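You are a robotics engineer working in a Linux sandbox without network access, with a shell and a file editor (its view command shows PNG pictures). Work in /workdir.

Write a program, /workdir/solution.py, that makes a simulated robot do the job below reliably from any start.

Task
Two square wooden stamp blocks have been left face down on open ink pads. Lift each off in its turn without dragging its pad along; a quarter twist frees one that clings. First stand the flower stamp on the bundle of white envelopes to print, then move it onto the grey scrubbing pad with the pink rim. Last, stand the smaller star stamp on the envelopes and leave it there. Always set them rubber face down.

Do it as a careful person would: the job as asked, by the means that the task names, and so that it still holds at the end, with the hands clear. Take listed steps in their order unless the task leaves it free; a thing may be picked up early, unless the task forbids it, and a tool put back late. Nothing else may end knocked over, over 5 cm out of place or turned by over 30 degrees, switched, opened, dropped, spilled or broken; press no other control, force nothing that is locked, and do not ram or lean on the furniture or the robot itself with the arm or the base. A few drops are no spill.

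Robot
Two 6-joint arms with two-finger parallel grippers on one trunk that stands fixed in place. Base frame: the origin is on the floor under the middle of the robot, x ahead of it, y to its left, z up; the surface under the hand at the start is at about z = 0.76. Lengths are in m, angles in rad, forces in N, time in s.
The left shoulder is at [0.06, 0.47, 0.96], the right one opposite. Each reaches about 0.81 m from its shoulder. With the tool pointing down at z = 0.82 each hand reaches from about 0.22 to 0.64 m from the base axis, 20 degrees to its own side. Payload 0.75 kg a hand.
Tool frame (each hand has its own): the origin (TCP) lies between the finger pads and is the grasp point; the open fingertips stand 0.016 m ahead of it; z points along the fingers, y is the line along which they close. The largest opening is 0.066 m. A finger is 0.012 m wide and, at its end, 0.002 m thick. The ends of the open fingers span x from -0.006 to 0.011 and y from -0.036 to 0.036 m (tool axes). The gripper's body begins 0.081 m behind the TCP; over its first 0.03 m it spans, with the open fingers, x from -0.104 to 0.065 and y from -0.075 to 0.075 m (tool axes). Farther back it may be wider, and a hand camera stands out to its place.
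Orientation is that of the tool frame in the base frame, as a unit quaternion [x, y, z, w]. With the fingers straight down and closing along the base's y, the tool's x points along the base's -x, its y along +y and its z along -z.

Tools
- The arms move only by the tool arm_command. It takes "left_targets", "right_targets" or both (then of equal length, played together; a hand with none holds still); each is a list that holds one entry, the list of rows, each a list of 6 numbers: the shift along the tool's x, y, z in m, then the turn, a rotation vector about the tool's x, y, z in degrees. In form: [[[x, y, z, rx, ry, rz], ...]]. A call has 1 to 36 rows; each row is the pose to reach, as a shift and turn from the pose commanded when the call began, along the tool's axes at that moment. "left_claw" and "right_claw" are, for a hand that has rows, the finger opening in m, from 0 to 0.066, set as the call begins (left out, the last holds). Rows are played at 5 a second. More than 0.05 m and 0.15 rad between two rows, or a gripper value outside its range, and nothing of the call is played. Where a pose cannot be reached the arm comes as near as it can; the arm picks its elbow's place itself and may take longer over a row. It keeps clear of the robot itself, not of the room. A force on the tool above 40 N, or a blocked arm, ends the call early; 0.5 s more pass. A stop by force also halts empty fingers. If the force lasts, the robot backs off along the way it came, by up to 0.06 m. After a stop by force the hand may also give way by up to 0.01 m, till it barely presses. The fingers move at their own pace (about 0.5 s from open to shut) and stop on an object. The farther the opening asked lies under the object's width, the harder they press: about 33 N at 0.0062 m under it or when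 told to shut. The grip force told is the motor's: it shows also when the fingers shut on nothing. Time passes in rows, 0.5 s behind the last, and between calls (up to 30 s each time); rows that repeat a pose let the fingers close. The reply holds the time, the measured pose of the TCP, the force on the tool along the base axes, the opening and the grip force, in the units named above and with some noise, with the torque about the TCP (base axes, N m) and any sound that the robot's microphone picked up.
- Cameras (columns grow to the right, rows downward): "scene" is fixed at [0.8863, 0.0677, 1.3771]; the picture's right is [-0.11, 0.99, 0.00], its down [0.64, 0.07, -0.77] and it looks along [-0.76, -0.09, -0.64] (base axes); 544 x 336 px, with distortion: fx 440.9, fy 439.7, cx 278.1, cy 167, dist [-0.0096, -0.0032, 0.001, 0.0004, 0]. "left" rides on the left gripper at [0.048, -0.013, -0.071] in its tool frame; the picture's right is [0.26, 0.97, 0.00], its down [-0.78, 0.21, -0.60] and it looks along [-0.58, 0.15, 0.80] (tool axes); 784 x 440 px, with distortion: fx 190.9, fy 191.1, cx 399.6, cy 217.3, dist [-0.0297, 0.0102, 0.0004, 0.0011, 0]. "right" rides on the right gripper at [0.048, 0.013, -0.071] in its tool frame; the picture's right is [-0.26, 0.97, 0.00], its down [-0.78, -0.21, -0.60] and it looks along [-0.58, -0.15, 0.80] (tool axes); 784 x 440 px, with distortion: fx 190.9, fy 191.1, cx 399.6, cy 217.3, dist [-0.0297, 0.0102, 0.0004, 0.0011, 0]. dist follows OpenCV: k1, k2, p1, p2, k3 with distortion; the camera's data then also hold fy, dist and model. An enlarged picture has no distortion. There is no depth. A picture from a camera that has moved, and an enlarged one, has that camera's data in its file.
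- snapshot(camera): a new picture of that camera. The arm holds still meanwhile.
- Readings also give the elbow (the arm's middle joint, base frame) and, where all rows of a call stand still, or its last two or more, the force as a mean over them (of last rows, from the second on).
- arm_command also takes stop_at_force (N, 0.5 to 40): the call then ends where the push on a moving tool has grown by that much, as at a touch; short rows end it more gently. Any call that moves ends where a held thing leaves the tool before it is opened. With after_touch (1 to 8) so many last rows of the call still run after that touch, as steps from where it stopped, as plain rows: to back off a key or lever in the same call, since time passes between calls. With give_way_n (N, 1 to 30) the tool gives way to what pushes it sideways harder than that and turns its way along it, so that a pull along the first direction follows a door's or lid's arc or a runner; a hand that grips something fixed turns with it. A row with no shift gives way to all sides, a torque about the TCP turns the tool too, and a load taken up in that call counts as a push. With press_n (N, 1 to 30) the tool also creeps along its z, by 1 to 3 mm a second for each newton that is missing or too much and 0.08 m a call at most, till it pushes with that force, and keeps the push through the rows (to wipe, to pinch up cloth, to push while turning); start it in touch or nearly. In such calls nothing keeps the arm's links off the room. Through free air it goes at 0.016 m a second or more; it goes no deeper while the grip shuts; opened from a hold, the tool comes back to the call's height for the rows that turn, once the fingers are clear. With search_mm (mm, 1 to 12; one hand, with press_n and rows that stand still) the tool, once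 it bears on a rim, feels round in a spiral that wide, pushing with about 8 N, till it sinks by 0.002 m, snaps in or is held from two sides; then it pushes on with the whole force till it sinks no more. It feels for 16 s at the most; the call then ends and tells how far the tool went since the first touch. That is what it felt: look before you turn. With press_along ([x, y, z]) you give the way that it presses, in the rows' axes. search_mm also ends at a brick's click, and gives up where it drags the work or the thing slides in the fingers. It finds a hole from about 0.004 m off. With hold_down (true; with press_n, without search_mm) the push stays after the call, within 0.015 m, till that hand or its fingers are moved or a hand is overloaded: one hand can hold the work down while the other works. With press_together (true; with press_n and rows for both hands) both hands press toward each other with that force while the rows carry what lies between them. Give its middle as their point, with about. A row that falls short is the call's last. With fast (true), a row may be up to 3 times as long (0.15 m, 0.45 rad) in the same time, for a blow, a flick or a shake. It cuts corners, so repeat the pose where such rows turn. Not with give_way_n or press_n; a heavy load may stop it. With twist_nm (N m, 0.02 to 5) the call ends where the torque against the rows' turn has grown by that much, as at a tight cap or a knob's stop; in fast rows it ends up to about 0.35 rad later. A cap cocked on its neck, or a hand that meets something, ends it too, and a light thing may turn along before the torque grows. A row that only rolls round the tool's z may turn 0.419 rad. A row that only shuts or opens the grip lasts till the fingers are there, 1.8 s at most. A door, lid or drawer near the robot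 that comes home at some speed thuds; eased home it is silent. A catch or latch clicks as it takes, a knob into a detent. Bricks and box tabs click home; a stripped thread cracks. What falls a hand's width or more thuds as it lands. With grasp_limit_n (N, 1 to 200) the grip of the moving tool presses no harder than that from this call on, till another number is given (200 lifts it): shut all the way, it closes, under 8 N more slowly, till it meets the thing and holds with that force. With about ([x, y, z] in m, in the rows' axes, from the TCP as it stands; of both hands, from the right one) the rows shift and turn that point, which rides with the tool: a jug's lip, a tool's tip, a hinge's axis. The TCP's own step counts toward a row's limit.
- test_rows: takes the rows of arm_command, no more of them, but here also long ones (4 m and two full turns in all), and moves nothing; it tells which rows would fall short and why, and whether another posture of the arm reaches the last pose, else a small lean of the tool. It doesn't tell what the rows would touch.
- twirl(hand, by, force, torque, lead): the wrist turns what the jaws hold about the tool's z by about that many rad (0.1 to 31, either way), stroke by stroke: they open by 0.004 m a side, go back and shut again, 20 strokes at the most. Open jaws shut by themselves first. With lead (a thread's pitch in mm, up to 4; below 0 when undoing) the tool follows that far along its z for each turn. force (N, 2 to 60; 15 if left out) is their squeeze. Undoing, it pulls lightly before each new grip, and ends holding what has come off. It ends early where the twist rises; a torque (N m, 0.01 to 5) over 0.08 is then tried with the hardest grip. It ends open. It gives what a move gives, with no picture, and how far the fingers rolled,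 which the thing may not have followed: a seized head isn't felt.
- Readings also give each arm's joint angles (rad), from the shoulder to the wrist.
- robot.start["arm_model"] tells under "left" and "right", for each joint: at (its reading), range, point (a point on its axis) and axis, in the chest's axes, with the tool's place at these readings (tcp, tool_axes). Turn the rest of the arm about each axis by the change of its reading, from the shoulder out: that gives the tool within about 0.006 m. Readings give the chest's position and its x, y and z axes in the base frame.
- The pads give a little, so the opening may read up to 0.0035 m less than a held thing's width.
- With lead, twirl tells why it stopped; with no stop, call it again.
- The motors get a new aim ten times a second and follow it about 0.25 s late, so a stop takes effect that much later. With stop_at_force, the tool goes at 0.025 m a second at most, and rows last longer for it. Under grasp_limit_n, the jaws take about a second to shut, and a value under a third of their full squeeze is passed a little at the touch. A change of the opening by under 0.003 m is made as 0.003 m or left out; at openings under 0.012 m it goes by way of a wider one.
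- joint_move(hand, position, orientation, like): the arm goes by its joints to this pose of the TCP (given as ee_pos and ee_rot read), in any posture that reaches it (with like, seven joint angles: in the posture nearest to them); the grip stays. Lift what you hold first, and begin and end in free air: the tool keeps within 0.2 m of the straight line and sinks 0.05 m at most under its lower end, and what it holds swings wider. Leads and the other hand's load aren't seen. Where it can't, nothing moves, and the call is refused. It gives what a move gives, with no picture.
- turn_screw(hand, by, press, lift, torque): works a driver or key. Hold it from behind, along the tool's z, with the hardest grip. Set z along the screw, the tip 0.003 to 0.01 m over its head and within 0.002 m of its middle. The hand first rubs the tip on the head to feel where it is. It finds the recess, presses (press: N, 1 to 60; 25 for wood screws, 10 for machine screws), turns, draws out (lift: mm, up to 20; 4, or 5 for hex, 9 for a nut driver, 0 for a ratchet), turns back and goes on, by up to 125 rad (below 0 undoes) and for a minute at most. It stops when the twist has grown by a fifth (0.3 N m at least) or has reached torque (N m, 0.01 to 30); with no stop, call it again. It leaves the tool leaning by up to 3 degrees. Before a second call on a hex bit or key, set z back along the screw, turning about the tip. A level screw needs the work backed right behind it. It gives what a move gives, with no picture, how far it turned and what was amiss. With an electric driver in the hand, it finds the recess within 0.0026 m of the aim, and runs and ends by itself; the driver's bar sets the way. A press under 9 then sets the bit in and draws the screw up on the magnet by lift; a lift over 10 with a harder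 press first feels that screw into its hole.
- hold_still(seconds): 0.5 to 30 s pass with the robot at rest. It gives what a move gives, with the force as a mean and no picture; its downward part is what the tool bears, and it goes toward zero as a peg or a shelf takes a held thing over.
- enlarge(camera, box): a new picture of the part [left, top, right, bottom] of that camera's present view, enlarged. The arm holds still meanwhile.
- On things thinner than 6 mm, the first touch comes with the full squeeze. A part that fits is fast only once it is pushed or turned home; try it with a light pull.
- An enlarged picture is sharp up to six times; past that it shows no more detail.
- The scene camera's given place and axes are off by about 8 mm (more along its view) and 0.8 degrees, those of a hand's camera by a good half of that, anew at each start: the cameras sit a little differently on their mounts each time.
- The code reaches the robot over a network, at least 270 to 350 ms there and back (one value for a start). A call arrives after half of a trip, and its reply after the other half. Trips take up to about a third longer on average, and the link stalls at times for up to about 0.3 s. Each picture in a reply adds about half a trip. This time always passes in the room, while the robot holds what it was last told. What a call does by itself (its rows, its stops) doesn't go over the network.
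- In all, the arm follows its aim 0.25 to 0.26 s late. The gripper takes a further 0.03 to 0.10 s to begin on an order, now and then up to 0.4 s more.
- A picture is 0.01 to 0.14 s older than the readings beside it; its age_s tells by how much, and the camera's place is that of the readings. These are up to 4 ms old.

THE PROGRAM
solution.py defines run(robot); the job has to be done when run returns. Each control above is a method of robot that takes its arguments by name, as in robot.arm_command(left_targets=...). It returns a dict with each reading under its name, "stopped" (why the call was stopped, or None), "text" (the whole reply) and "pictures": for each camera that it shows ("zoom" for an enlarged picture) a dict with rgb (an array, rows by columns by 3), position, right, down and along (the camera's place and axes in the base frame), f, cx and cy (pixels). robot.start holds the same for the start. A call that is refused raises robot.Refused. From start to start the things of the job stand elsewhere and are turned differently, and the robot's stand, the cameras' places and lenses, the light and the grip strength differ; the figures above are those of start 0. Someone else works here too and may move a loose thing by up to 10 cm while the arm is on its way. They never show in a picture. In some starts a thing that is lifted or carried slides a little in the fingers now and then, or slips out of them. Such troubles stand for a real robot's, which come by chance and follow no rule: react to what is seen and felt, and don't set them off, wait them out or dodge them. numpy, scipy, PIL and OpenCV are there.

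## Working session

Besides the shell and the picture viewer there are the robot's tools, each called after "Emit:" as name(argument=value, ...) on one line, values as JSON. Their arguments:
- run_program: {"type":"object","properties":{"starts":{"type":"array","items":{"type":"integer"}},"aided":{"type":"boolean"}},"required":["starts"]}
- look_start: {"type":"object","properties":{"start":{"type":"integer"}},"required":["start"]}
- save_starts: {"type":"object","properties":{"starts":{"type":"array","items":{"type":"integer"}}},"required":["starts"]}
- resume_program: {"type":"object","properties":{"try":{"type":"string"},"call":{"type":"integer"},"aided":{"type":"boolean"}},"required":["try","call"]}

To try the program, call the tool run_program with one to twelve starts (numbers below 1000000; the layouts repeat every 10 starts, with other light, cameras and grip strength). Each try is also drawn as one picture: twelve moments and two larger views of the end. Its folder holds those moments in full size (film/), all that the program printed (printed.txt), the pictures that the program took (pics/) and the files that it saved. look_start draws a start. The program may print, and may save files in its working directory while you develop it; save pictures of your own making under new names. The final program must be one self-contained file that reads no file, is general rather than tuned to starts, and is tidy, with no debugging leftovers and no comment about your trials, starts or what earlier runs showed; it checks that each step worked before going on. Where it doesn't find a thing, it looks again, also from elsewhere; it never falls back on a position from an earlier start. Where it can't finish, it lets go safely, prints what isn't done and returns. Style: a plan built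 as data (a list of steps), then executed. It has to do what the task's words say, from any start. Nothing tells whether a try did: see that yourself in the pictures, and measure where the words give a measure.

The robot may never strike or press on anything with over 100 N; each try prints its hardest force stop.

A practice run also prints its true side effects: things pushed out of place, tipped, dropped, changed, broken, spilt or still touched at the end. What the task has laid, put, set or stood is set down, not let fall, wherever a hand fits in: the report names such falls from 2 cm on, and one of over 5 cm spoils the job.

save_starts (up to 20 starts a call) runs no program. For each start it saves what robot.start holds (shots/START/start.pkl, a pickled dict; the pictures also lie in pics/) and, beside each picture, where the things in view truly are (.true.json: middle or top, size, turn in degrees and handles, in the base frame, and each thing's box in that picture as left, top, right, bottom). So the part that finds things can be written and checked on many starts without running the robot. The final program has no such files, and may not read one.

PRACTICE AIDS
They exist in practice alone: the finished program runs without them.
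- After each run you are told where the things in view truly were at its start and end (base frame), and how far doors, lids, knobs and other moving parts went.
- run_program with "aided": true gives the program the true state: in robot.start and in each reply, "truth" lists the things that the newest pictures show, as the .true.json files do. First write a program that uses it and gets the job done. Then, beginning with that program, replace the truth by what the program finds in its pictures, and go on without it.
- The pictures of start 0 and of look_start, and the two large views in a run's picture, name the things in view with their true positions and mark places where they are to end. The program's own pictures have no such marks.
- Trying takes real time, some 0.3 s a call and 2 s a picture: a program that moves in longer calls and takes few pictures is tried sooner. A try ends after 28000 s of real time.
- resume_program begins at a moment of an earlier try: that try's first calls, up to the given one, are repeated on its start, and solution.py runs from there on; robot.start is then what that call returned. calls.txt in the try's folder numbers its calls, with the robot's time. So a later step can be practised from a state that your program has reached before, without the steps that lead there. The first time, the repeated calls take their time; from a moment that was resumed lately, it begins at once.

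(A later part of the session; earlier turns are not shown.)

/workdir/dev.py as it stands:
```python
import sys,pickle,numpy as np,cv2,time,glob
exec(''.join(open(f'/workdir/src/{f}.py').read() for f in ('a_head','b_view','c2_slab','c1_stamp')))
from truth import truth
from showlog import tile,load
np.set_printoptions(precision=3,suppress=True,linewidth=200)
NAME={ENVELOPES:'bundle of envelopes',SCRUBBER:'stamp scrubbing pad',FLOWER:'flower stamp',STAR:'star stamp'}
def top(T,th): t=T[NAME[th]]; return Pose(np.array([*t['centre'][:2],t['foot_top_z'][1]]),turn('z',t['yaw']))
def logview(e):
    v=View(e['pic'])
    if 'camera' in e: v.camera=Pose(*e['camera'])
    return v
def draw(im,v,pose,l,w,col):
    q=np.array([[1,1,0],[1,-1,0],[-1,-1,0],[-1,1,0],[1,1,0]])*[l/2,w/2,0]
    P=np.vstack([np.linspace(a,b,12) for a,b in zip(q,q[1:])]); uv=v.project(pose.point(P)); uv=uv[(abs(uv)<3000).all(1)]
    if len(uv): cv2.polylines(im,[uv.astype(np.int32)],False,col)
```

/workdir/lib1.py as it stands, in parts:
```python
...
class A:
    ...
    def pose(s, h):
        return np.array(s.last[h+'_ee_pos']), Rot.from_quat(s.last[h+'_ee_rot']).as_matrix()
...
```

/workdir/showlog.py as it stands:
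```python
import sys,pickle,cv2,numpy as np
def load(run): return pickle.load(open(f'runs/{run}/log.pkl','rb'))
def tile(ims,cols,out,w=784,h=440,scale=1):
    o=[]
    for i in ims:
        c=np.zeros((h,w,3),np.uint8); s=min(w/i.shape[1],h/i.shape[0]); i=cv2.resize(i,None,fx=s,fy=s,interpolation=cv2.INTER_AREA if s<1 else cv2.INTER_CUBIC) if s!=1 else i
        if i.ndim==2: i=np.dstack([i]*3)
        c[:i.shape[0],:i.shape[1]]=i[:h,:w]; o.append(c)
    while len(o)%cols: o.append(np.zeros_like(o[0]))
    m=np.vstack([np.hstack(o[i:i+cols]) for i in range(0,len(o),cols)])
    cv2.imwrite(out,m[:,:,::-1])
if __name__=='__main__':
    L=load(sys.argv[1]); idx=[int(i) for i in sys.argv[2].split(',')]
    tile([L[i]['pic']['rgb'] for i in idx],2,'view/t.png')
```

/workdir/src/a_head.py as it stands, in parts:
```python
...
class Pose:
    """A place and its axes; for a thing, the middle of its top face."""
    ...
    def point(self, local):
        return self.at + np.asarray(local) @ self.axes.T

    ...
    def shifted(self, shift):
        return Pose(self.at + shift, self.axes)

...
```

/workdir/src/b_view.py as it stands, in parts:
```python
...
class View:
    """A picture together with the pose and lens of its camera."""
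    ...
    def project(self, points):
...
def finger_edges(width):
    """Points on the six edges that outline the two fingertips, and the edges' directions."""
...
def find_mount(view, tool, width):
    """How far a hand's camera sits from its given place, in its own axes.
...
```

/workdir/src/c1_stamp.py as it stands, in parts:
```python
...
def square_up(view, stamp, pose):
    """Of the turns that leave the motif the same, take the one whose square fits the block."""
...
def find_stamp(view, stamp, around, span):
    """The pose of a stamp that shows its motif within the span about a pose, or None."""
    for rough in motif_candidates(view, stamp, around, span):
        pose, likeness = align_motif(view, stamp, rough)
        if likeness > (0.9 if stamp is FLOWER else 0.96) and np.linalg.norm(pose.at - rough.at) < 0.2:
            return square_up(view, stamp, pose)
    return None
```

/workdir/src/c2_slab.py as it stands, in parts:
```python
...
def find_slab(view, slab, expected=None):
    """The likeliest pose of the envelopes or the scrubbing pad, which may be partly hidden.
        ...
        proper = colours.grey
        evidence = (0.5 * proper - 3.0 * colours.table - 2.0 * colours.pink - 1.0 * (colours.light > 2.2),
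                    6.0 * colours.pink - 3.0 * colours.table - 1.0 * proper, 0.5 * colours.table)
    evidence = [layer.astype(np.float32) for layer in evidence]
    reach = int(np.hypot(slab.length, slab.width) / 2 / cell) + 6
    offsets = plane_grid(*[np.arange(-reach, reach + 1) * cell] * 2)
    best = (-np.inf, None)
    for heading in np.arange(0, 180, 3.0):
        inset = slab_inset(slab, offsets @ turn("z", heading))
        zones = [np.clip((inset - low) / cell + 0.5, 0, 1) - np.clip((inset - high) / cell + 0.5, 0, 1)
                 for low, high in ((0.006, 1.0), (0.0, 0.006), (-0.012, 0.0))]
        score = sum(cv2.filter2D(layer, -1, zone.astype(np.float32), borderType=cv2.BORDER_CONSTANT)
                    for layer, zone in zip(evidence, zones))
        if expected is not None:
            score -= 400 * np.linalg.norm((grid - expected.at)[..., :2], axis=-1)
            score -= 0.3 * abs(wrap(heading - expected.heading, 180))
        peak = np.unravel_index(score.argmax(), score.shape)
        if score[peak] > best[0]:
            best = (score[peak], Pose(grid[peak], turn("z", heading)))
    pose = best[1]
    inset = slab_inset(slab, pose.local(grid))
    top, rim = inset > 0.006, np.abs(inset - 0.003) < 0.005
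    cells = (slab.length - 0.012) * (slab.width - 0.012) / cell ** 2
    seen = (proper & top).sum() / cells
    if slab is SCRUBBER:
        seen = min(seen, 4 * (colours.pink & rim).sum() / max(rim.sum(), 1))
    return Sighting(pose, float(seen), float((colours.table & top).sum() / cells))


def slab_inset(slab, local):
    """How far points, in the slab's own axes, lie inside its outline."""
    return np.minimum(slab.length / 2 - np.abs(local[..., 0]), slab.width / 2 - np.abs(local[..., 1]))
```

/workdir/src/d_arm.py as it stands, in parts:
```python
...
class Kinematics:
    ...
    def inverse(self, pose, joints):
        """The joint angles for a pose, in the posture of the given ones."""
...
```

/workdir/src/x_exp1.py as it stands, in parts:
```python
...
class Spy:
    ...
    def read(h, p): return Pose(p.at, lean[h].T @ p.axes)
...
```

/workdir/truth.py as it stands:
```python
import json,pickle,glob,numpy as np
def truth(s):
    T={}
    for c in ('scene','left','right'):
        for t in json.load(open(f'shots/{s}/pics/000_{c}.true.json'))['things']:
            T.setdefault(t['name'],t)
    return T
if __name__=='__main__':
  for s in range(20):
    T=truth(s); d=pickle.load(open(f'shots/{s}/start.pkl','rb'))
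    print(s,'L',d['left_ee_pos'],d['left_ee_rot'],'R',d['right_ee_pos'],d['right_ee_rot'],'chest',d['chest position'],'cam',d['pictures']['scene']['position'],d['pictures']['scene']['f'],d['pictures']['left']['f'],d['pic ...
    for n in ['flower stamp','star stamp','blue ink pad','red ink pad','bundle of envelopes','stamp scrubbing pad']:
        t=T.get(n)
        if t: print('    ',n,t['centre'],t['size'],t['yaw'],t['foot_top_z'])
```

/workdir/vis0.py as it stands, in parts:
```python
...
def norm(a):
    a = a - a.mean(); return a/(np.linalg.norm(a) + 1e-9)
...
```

View /workdir/view/t.png

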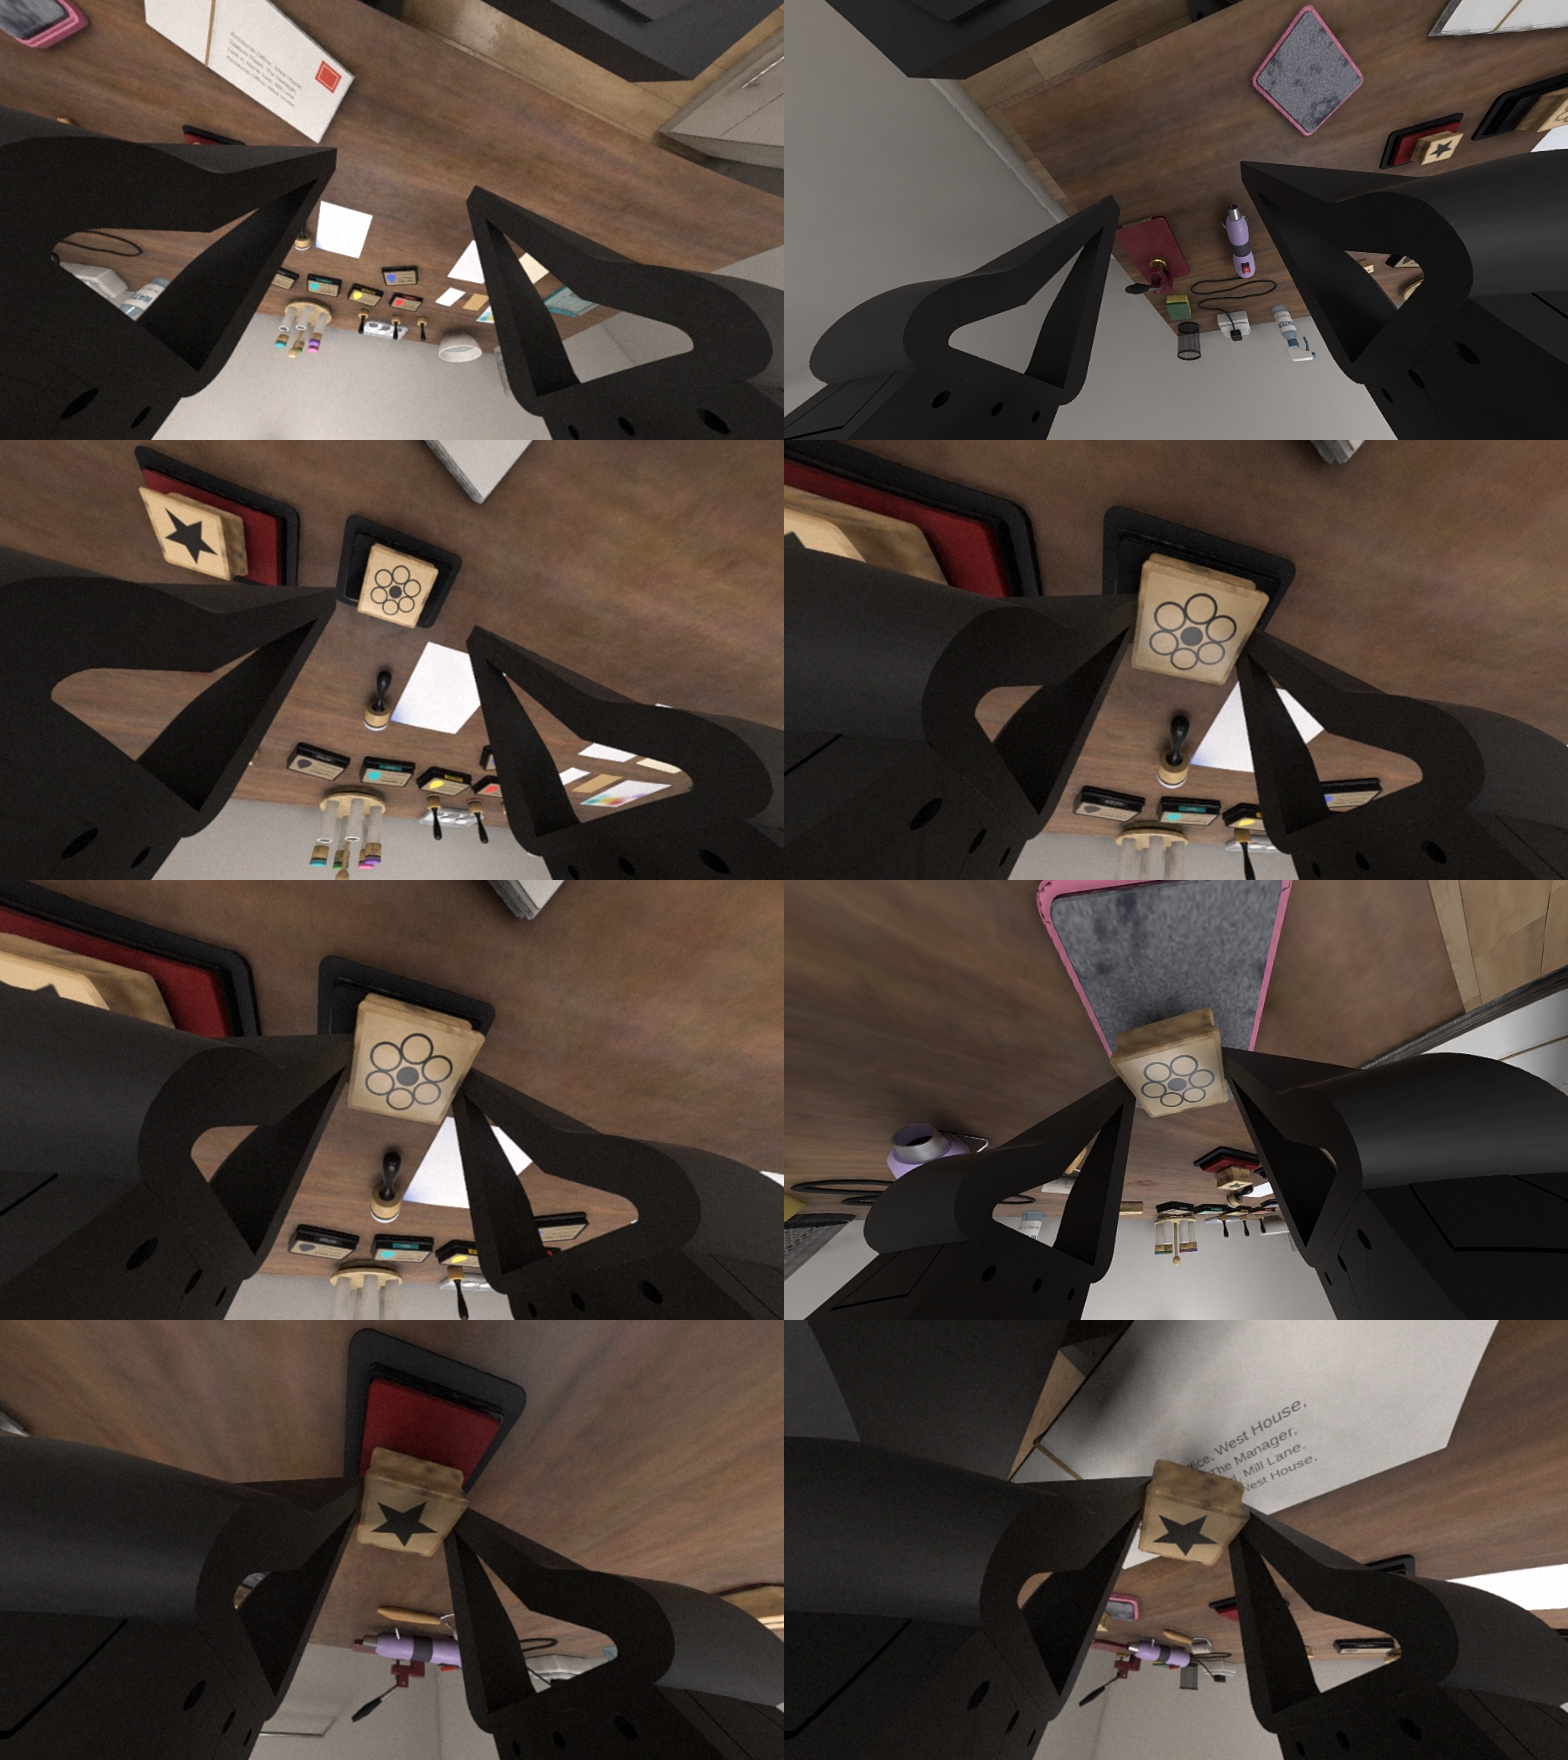

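```bash
cd /workdir && cat > t5.py <<'EOF'
from dev import *
exec(open('src/d_arm.py').read())
d=pickle.load(open('shots/0/start.pkl','rb'))
for h in ('left','right'):
    k=Kinematics(d,h); print(k.limits,k.shoulder,k.hand_length,k.arm_length,k.points)
n=0;t0=time.time();M=[]
for s in range(40):
    d=pickle.load(open(f'shots/{s}/start.pkl','rb'))
    for h in ('left','right'):
        tool=Pose(np.array(d[h+'_ee_pos']),Rotation.from_quat(d[h+'_ee_rot']).as_matrix())
        m=find_mount(View(d['pictures'][h]),tool,d[h+'_width']); n+=m is None
        if m is not None: M.append(m)
print(n,(time.time()-t0)/80,np.std(M,0),np.abs(M).max(0))
L=load('006_start1')
for i,e in enumerate(L):
    h=e['cam']
    if h=='scene' or e['state'][h+'_width']<.06: continue
    d=e['state']; tool=Pose(np.array(d[h+'_ee_pos']),Rotation.from_quat(d[h+'_ee_rot']).as_matrix())
    v=View(e['pic']); m=find_mount(v,tool,d[h+'_width']); print(i,h,e['tag'],m if m is None else m*1e3,(tool.inverse()@v.camera).at*1e3)
EOF
python3 t5.py
```

```text
[[-3.054 -1.815  0.035 -3.054 -1.833 -3.054]
 [ 3.054  1.222  3.107  3.054  2.199  3.054]] [0.06 0.47 0.96] 0.199716423962233 0.6058340857951338 [[0.06  0.47  0.912]
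 [0.06  0.47  0.96 ]
 [0.125 0.392 1.248]
 [0.252 0.238 1.252]
 [0.316 0.161 1.254]
 [0.315 0.162 1.149]]
[[-3.054 -1.815  0.035 -3.054 -1.833 -3.054]
 [ 3.054  1.222  3.107  3.054  2.199  3.054]] [ 0.06 -0.47  0.96] 0.19971642396223324 0.6058339552187378 [[ 0.06  -0.47   0.912]
 [ 0.06  -0.47   0.96 ]
 [ 0.155 -0.347  1.223]
 [ 0.277 -0.189  1.236]
 [ 0.338 -0.11   1.243]
 [ 0.337 -0.111  1.138]]
44 0.2002418488264084 [0.003 0.003 0.009] [0.007 0.01  0.035]
1 left parked None [ 48.188 -13.129 -70.609]
2 right parked [ 3.6  1.5 -0.8] [ 47.337  12.675 -70.123]
3 left target [-2.1  5.6  6.8] [ 47.8   -13.105 -70.188]
4 left pre flower stamp None [ 47.839 -13.473 -70.467]
5 left pre flower stamp None [ 48.148 -12.976 -70.406]
6 left pre flower stamp None [ 47.689 -13.333 -70.73 ]
11 left placed None [ 47.759 -13.024 -70.707]
12 right target [ 4.2  1.5 -0.5] [ 47.694  12.066 -70.239]
13 right pre flower stamp [ 4.1  1.4 -0.6] [ 47.762  12.049 -70.082]
14 right pre flower stamp [ 4.1  1.7 -0.4] [ 47.875  12.241 -69.997]
15 right pre flower stamp [ 4.   1.9 -0.5] [ 47.984  12.269 -70.284]
20 right placed [ 4.3  1.5 -0.7] [ 47.632  11.889 -70.054]
21 left target [-2.2  5.7  6.5] [ 47.717 -12.999 -70.035]
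22 left pre star stamp [-2.6  5.7  6.5] [ 48.043 -12.357 -70.385]
23 left pre star stamp [-2.5  5.4  6.7] [ 47.871 -12.378 -70.305]
24 left pre star stamp None [ 48.004 -12.585 -70.328]
29 left placed [-2.1  4.5  6.7] [ 47.073 -12.799 -70.628]
```

```bash
cd /workdir && cat > t6.py <<'EOF'
from dev import *
ims=[]
for s in range(40):
    d=pickle.load(open(f'shots/{s}/start.pkl','rb'))
    for h in ('left','right'):
        tool=Pose(np.array(d[h+'_ee_pos']),Rotation.from_quat(d[h+'_ee_rot']).as_matrix())
        v=View(d['pictures'][h]); m=find_mount(v,tool,d[h+'_width'])
        if m is not None and np.abs(m).max()>.011:
            print(s,h,m*1e3,v.focal,v.size)
            v.camera=v.camera.shifted(v.camera.axes@m); p,_=finger_edges(d[h+'_width']); uv=v.project(tool.point(p))
            c=uv.mean(0).astype(int); im=np.clip(v.rgb*1.6,0,255).astype(np.uint8)[max(c[1]-60,0):c[1]+60,c[0]-130:c[0]+130]; im=cv2.resize(im,None,fx=2,fy=2)
            for q in uv: cv2.circle(im,tuple(((q-[c[0]-130,max(c[1]-60,0)])*2+.5).astype(int).tolist()),1,(0,255,0),-1)
            ims.append(im)
tile(ims,3,'view/t.png',520,240)
EOF
python3 t6.py
```

```text
3 left [ 2.8  9.7 19.7] [190.9 191.1] [784 440]
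15 left [-0.1  3.6 13.4] [190.9 191.1] [784 440]
17 left [ 3.8 -0.2 12.6] [190.9 191.1] [784 440]
23 left [-1.2  0.2 11.8] [190.9 191.1] [784 440]
26 left [ -6.6   4.4 -35. ] [190.9 191.1] [784 440]
35 right [ -3.    0.7 -11.7] [190.9 191.1] [784 440]
```

View /workdir/view/t.png

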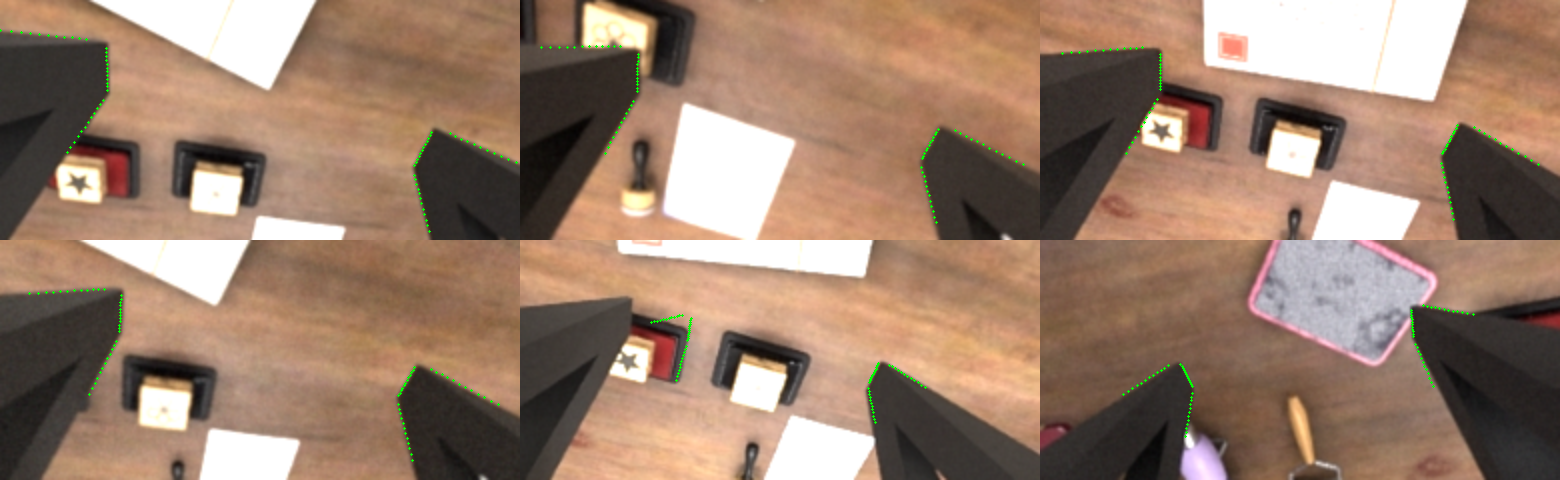

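```bash
cd /workdir && mkdir -p old && cp -r src old/src_v1 && cat > src/a_head.py <<'EOF'
"""Print with two rubber stamps and put them away.

The flower stamp goes from its ink pad onto the envelopes and from there onto the
scrubbing pad; the star stamp goes from its ink pad onto the envelopes.

The arms' readings are several millimetres and degrees off, so every grasp and every
set-down is aimed with the camera of the hand that does it. Lengths are in metres,
headings and tilts in degrees, joint angles in radians.
"""
from dataclasses import dataclass
from itertools import product

import cv2
import numpy as np
from scipy.spatial.transform import Rotation


# ---------------------------------------------------------------- the job

@dataclass(frozen=True)
class Stamp:
    name: str
    side: float
    points: int             # how often the motif on its top repeats in a full turn
    height: float = 0.024


@dataclass(frozen=True)
class Slab:
    name: str
    length: float
    width: float
    height: float = 0.014


@dataclass(frozen=True)
class Step:
    stamp: Stamp
    onto: Slab
    aside: float = 0.0      # how far left of the slab's middle, so that two prints keep apart

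    def __str__(self):
        return f"stand the {self.stamp.name} on the {self.onto.name}"


FLOWER = Stamp("flower stamp", 0.046, 6)
STAR = Stamp("star stamp", 0.038, 5)
ENVELOPES = Slab("envelopes", 0.224, 0.114)
SCRUBBER = Slab("scrubbing pad", 0.135, 0.095)
INK_PAD = Slab("ink pad", 0.096, 0.069, 0.015)

PLAN = [
    Step(FLOWER, ENVELOPES, aside=-0.02),
    Step(FLOWER, SCRUBBER),
    Step(STAR, ENVELOPES, aside=0.015),
]

TABLE_Z = 0.76
WORK_AREA = ((0.14, 0.68), (-0.42, 0.42))


class Setback(Exception):
    """A step went wrong in a way that a fresh attempt may mend."""


# ---------------------------------------------------------------- geometry

UP = np.array([0.0, 0.0, 1.0])


def turn(axis, degrees):
    return Rotation.from_euler(axis, degrees, degrees=True).as_matrix()


def rotvec(matrix):
    return Rotation.from_matrix(matrix).as_rotvec()


def from_rotvec(vector):
    return cv2.Rodrigues(np.asarray(vector, float))[0]


def orthonormal(matrix):
    u, _, vt = np.linalg.svd(matrix)
    return u @ vt


def wrap(degrees, period=360.0):
    return (degrees + period / 2) % period - period / 2


def bearing(vector):
    return float(np.degrees(np.arctan2(vector[1], vector[0])))


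def apart(a, b):
    """The distance between points as seen from above."""
    return np.linalg.norm((a - b)[..., :2], axis=-1)


def levelling(normal, most=180.0):
    """The shortest rotation, of at most so many degrees, toward making this direction point up."""
    axis, angle = np.cross(normal, UP), np.arccos(np.clip(normal[2], -1, 1))
    return from_rotvec(axis / max(np.linalg.norm(axis), 1e-9) * min(angle, np.radians(most)))


def tool_axes(heading, tilt):
    """Fingers down, then swung forward by the tilt toward the heading."""
    return turn("z", heading) @ turn("y", -tilt) @ np.diag([-1.0, 1.0, -1.0])


def tool_heading(pose):
    return bearing(np.cross(pose.axes[:, 1], UP))


def plane_grid(xs, ys):
    x, y = np.meshgrid(xs, ys)
    return np.stack([x, y, np.zeros_like(x)], axis=-1)


@dataclass
class Pose:
    """A place and its axes; for a thing, the middle of its top face."""
    at: np.ndarray
    axes: np.ndarray

    def __matmul__(self, other):
        return Pose(self.point(other.at), self.axes @ other.axes)

    def inverse(self):
        return Pose(-self.axes.T @ self.at, self.axes.T)

    def point(self, local):
        return self.at + np.asarray(local) @ self.axes.T

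    def local(self, point):
        return (np.asarray(point) - self.at) @ self.axes

    def shifted(self, shift):
        return Pose(self.at + shift, self.axes)

    def raised(self, height):
        return self.shifted(height * UP)

    def turned(self, rotation, about):
        return Pose(about + rotation @ (self.at - about), rotation @ self.axes)

    def spun(self, degrees):
        """Turned about its own z."""
        return Pose(self.at, self.axes @ turn("z", degrees))

    def towards(self, other, step, angle):
        """Even steps along the straight way to the other pose, which is the last."""
        shift, spin = other.at - self.at, rotvec(other.axes @ self.axes.T)
        count = int(np.ceil(max(np.linalg.norm(shift) / step, np.linalg.norm(spin) / angle, 1)))
        return [Pose(self.at + shift * k / count, from_rotvec(spin * k / count) @ self.axes)
                for k in range(1, count + 1)]

    @property
    def heading(self):
        return bearing(self.axes[:, 0])

    @property
    def slope(self):
        return float(np.degrees(np.arccos(np.clip(self.axes[2, 2], -1, 1))))


def block_corners(stamp, top, margin=0.0):
    half = stamp.side / 2 + margin
    return top.point(list(product((-half, half), (-half, half), (-stamp.height - margin, margin))))


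def inset(slab, pose, points):
    """How far points lie inside the outline of a slab in this pose."""
    local = np.abs(pose.local(points))
    return np.minimum(slab.length / 2 - local[..., 0], slab.width / 2 - local[..., 1])


EOF
cat > src/b_view.py <<'EOF'
# ---------------------------------------------------------------- pictures

class View:
    """A picture together with the pose and lens of its camera."""

    def __init__(self, picture):
        self.rgb = picture["rgb"].astype(np.float32)
        self.size = np.array(self.rgb.shape[1::-1])
        self.clear = np.ones(self.rgb.shape[:2], np.float32)
        self.camera = Pose(np.array(picture["position"], float),
                           orthonormal(np.column_stack([picture["right"], picture["down"], picture["along"]])))
        self.focal = np.array([picture["f"], picture.get("fy", picture["f"])])
        self.centre = np.array([picture["cx"], picture["cy"]])
        self.distortion = picture.get("dist", np.zeros(5))

    def project(self, points):
        local = self.camera.local(points)
        depth = np.maximum(local[..., 2], 1e-6)
        x, y = local[..., 0] / depth, local[..., 1] / depth
        k1, k2, p1, p2, k3 = self.distortion
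        r2 = np.minimum(x * x + y * y, 9.0)
        radial = 1 + r2 * (k1 + r2 * (k2 + r2 * k3))
        pixels = np.stack([x * radial + 2 * p1 * x * y + p2 * (r2 + 2 * x * x),
                           y * radial + 2 * p2 * x * y + p1 * (r2 + 2 * y * y)], axis=-1)
        pixels = np.clip(pixels * self.focal + self.centre, -1e4, 1e4)
        return np.where(depth[..., None] > 0.01, pixels, -1e4)

    def sample(self, grid):
        """The colours at a grid of points; black outside the picture."""
        return pick(self.rgb, self.project(grid))

    def shows(self, grid):
        return pick(self.clear, self.project(grid)) > 0.99

    def hide(self, corners):
        """Mark the part of the picture which a body with these corners covers."""
        pixels = self.project(corners).astype(np.int32)
        if np.abs(pixels).max() < 1e4:
            cv2.fillConvexPoly(self.clear, cv2.convexHull(pixels), 0.0)

    def onto_level(self, point, z):
        """Where the line of sight through the point meets the level z."""
        ray = point - self.camera.at
        return self.camera.at + ray * (z - self.camera.at[2]) / ray[2]

    def box_around(self, point, radius):
        """The part of the picture to enlarge in order to see this spot."""
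        half = radius * self.focal[0] / max(self.camera.local(point)[2], 0.03)
        half = np.clip(half * self.size / self.size[1], self.size / 12, self.size / 2)
        middle = np.clip(self.project(point), half, self.size - half)
        return [int(v) for v in (*(middle - half), *(middle + half))]


def pick(image, pixels):
    pixels = pixels.astype(np.float32)
    return cv2.remap(image, pixels[..., 0], pixels[..., 1], cv2.INTER_LINEAR)


def blur(image, sigma):
    return cv2.GaussianBlur(image, (0, 0), sigma)


def brightness(rgb):
    return rgb[..., :2].mean(axis=-1)


# ---------------------------------------------------------------- the fingers in their own camera

OPEN = 0.066
FINGERTIP = np.array([0.0025, 0.0, 0.016])      # the middle between the fingers' ends, in tool axes


def finger_edges():
    """Points on the six edges that outline the open fingertips, and the edges' directions."""
    corners = np.array([[0.0091, 0.0104, -0.02], [0.0051, 0.0024, 0], [0.0051, 0.0004, 0],
                        [-0.0051, 0.0004, 0], [-0.0091, 0.0004, -0.02]]) + [0, OPEN / 2, 0]
    along = np.linspace(0.1, 0.9, 12)[:, None]
    points, directions = [], []
    for side, first in product((-1, 1), (0, 2, 3)):
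        start, end = FINGERTIP + corners[first:first + 2] * [1, side, 1]
        points.append(start + along * (end - start))
        directions.append(np.tile(side * (start - end), (len(along), 1)))
    return np.vstack(points), np.vstack(directions)


def find_mount(view, tool, silhouette):
    """How far a hand's camera sits from its given place, in tool axes.

    That is the shift which lays the fingertips' outline over their dark shape in the
    silhouette. None if one of the edges does not stand out against what lies behind it.
    """
    points, directions = finger_edges()
    points, directions = tool.point(points), directions @ tool.axes.T
    tangents = view.project(points + 0.01 * directions) - view.project(points)
    millimetre = view.focal[0] / 100
    outward = millimetre * tangents[:, ::-1] * [1, -1] / np.linalg.norm(tangents, axis=1, keepdims=True)
    light = np.log(silhouette + 15)

    def contrast(shifts, reach):
        pixels = view.project(points - (shifts @ view.camera.axes.T)[:, None])
        image = blur(light, 0.6 * reach * millimetre)
        return np.clip(pick(image, pixels + reach * outward) - pick(image, pixels - reach * outward), -0.7, 0.7)

    best = np.zeros(3)
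    for spans, step, reach in (((0.016, 0.016, 0.03), 0.0015, 1.5), ((0.003,) * 3, 0.0004, 0.6),
                               ((0.0008,) * 3, 0.0001, 0.4)):
        shifts = best + np.array(list(product(*(np.arange(-span, span + 1e-9, step) for span in spans))))
        best = shifts[contrast(shifts, reach).mean(axis=1).argmax()]
    edges = contrast(best[None], 0.8).reshape(6, -1).mean(axis=1)
    return tool.axes.T @ view.camera.axes @ best if edges.min() > 0.3 else None


EOF
python3 - <<'EOF'
import re
s=open('/workdir/src/c2_slab.py').read()
s=s.replace('''        inset = slab_inset(slab, offsets @ turn("z", heading))
        zones = [np.clip((inset - low) / cell + 0.5, 0, 1) - np.clip((inset - high) / cell + 0.5, 0, 1)''','''        depth = inset(slab, Pose(np.zeros(3), turn("z", heading)), offsets)
        zones = [np.clip((depth - low) / cell + 0.5, 0, 1) - np.clip((depth - high) / cell + 0.5, 0, 1)''')
s=s.replace('''np.linalg.norm((grid - expected.at)[..., :2], axis=-1)''','apart(grid, expected.at)')
s=s.replace('''    inset = slab_inset(slab, pose.local(grid))
    top, rim = inset > 0.006, np.abs(inset - 0.003) < 0.005''','''    depth = inset(slab, pose, grid)
    top, rim = depth > 0.006, np.abs(depth - 0.003) < 0.005''')
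s=s[:s.index('def slab_inset')]
open('/workdir/src/c2_slab.py','w').write(s)
s=open('/workdir/src/c1_stamp.py').read()
s=s.replace('''            return square_up(view, stamp, pose)
''','''            pose = square_up(view, stamp, pose)
            return pose.spun(90 * round(wrap(around.heading - pose.heading) / 90))
''')
open('/workdir/src/c1_stamp.py','w').write(s)
EOF
cat > t7.py <<'EOF'
from dev import *
L=load('006_start1'); ims=[]
for i in (3,12,21,9,18,27,11,20,29):
    e=L[i]; v=logview(e); slab=SCRUBBER if i in (12,18,20) else ENVELOPES; t=top(e['truth'],slab)
    st=STAR if i>20 else FLOWER
    if e['tag']!='target':
        p=find_stamp(v,st,top(e['truth'],st),.05)
        if p: v.hide(block_corners(st,p,.004))
        else: print('no stamp')
    g=find_slab(v,slab,t.shifted([.015,-.01,0])); print(i,e['tag'],(g.pose.at-t.at)*1e3,wrap(g.pose.heading-t.heading,180),g.seen,g.wrong)
    im=v.rgb.astype(np.uint8).copy(); im[v.clear==0]//=3; draw(im,v,g.pose,slab.length,slab.width,(0,255,0)); draw(im,v,t,slab.length,slab.width,(255,0,0)); ims.append(im)
tile(ims,3,'view/t.png',523,294)
EOF
python3 t7.py
```

```text
3 target [-3.  3.  0.] -5.000000000000014 0.8303274139844617 0.0008324084350721421
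12 target [1. 0. 0.] 4.0 0.9776667646194533 0.0
21 target [ 1. -6.  0.] -5.0 0.8036903440621532 0.006243063263041066
9 over bundle of envelopes [-2.  0.  0.] -3.0 0.41204217536071036 0.006243063263041066
18 over stamp scrubbing pad [-2.  6.  0.] 4.0 0.33764325595063177 0.0
27 over bundle of envelopes [-2. -6.  0.] -5.0 0.263457269700333 0.0033296337402885685
11 placed [ -2. -10.   0.] -5.0 0.3795782463928968 0.004994450610432853
20 placed [-3.  2.  0.] 4.0 0.4434322656479576 0.0
29 placed [-3. -4.  0.] -5.0 0.44783573806881244 0.009988901220865706
```

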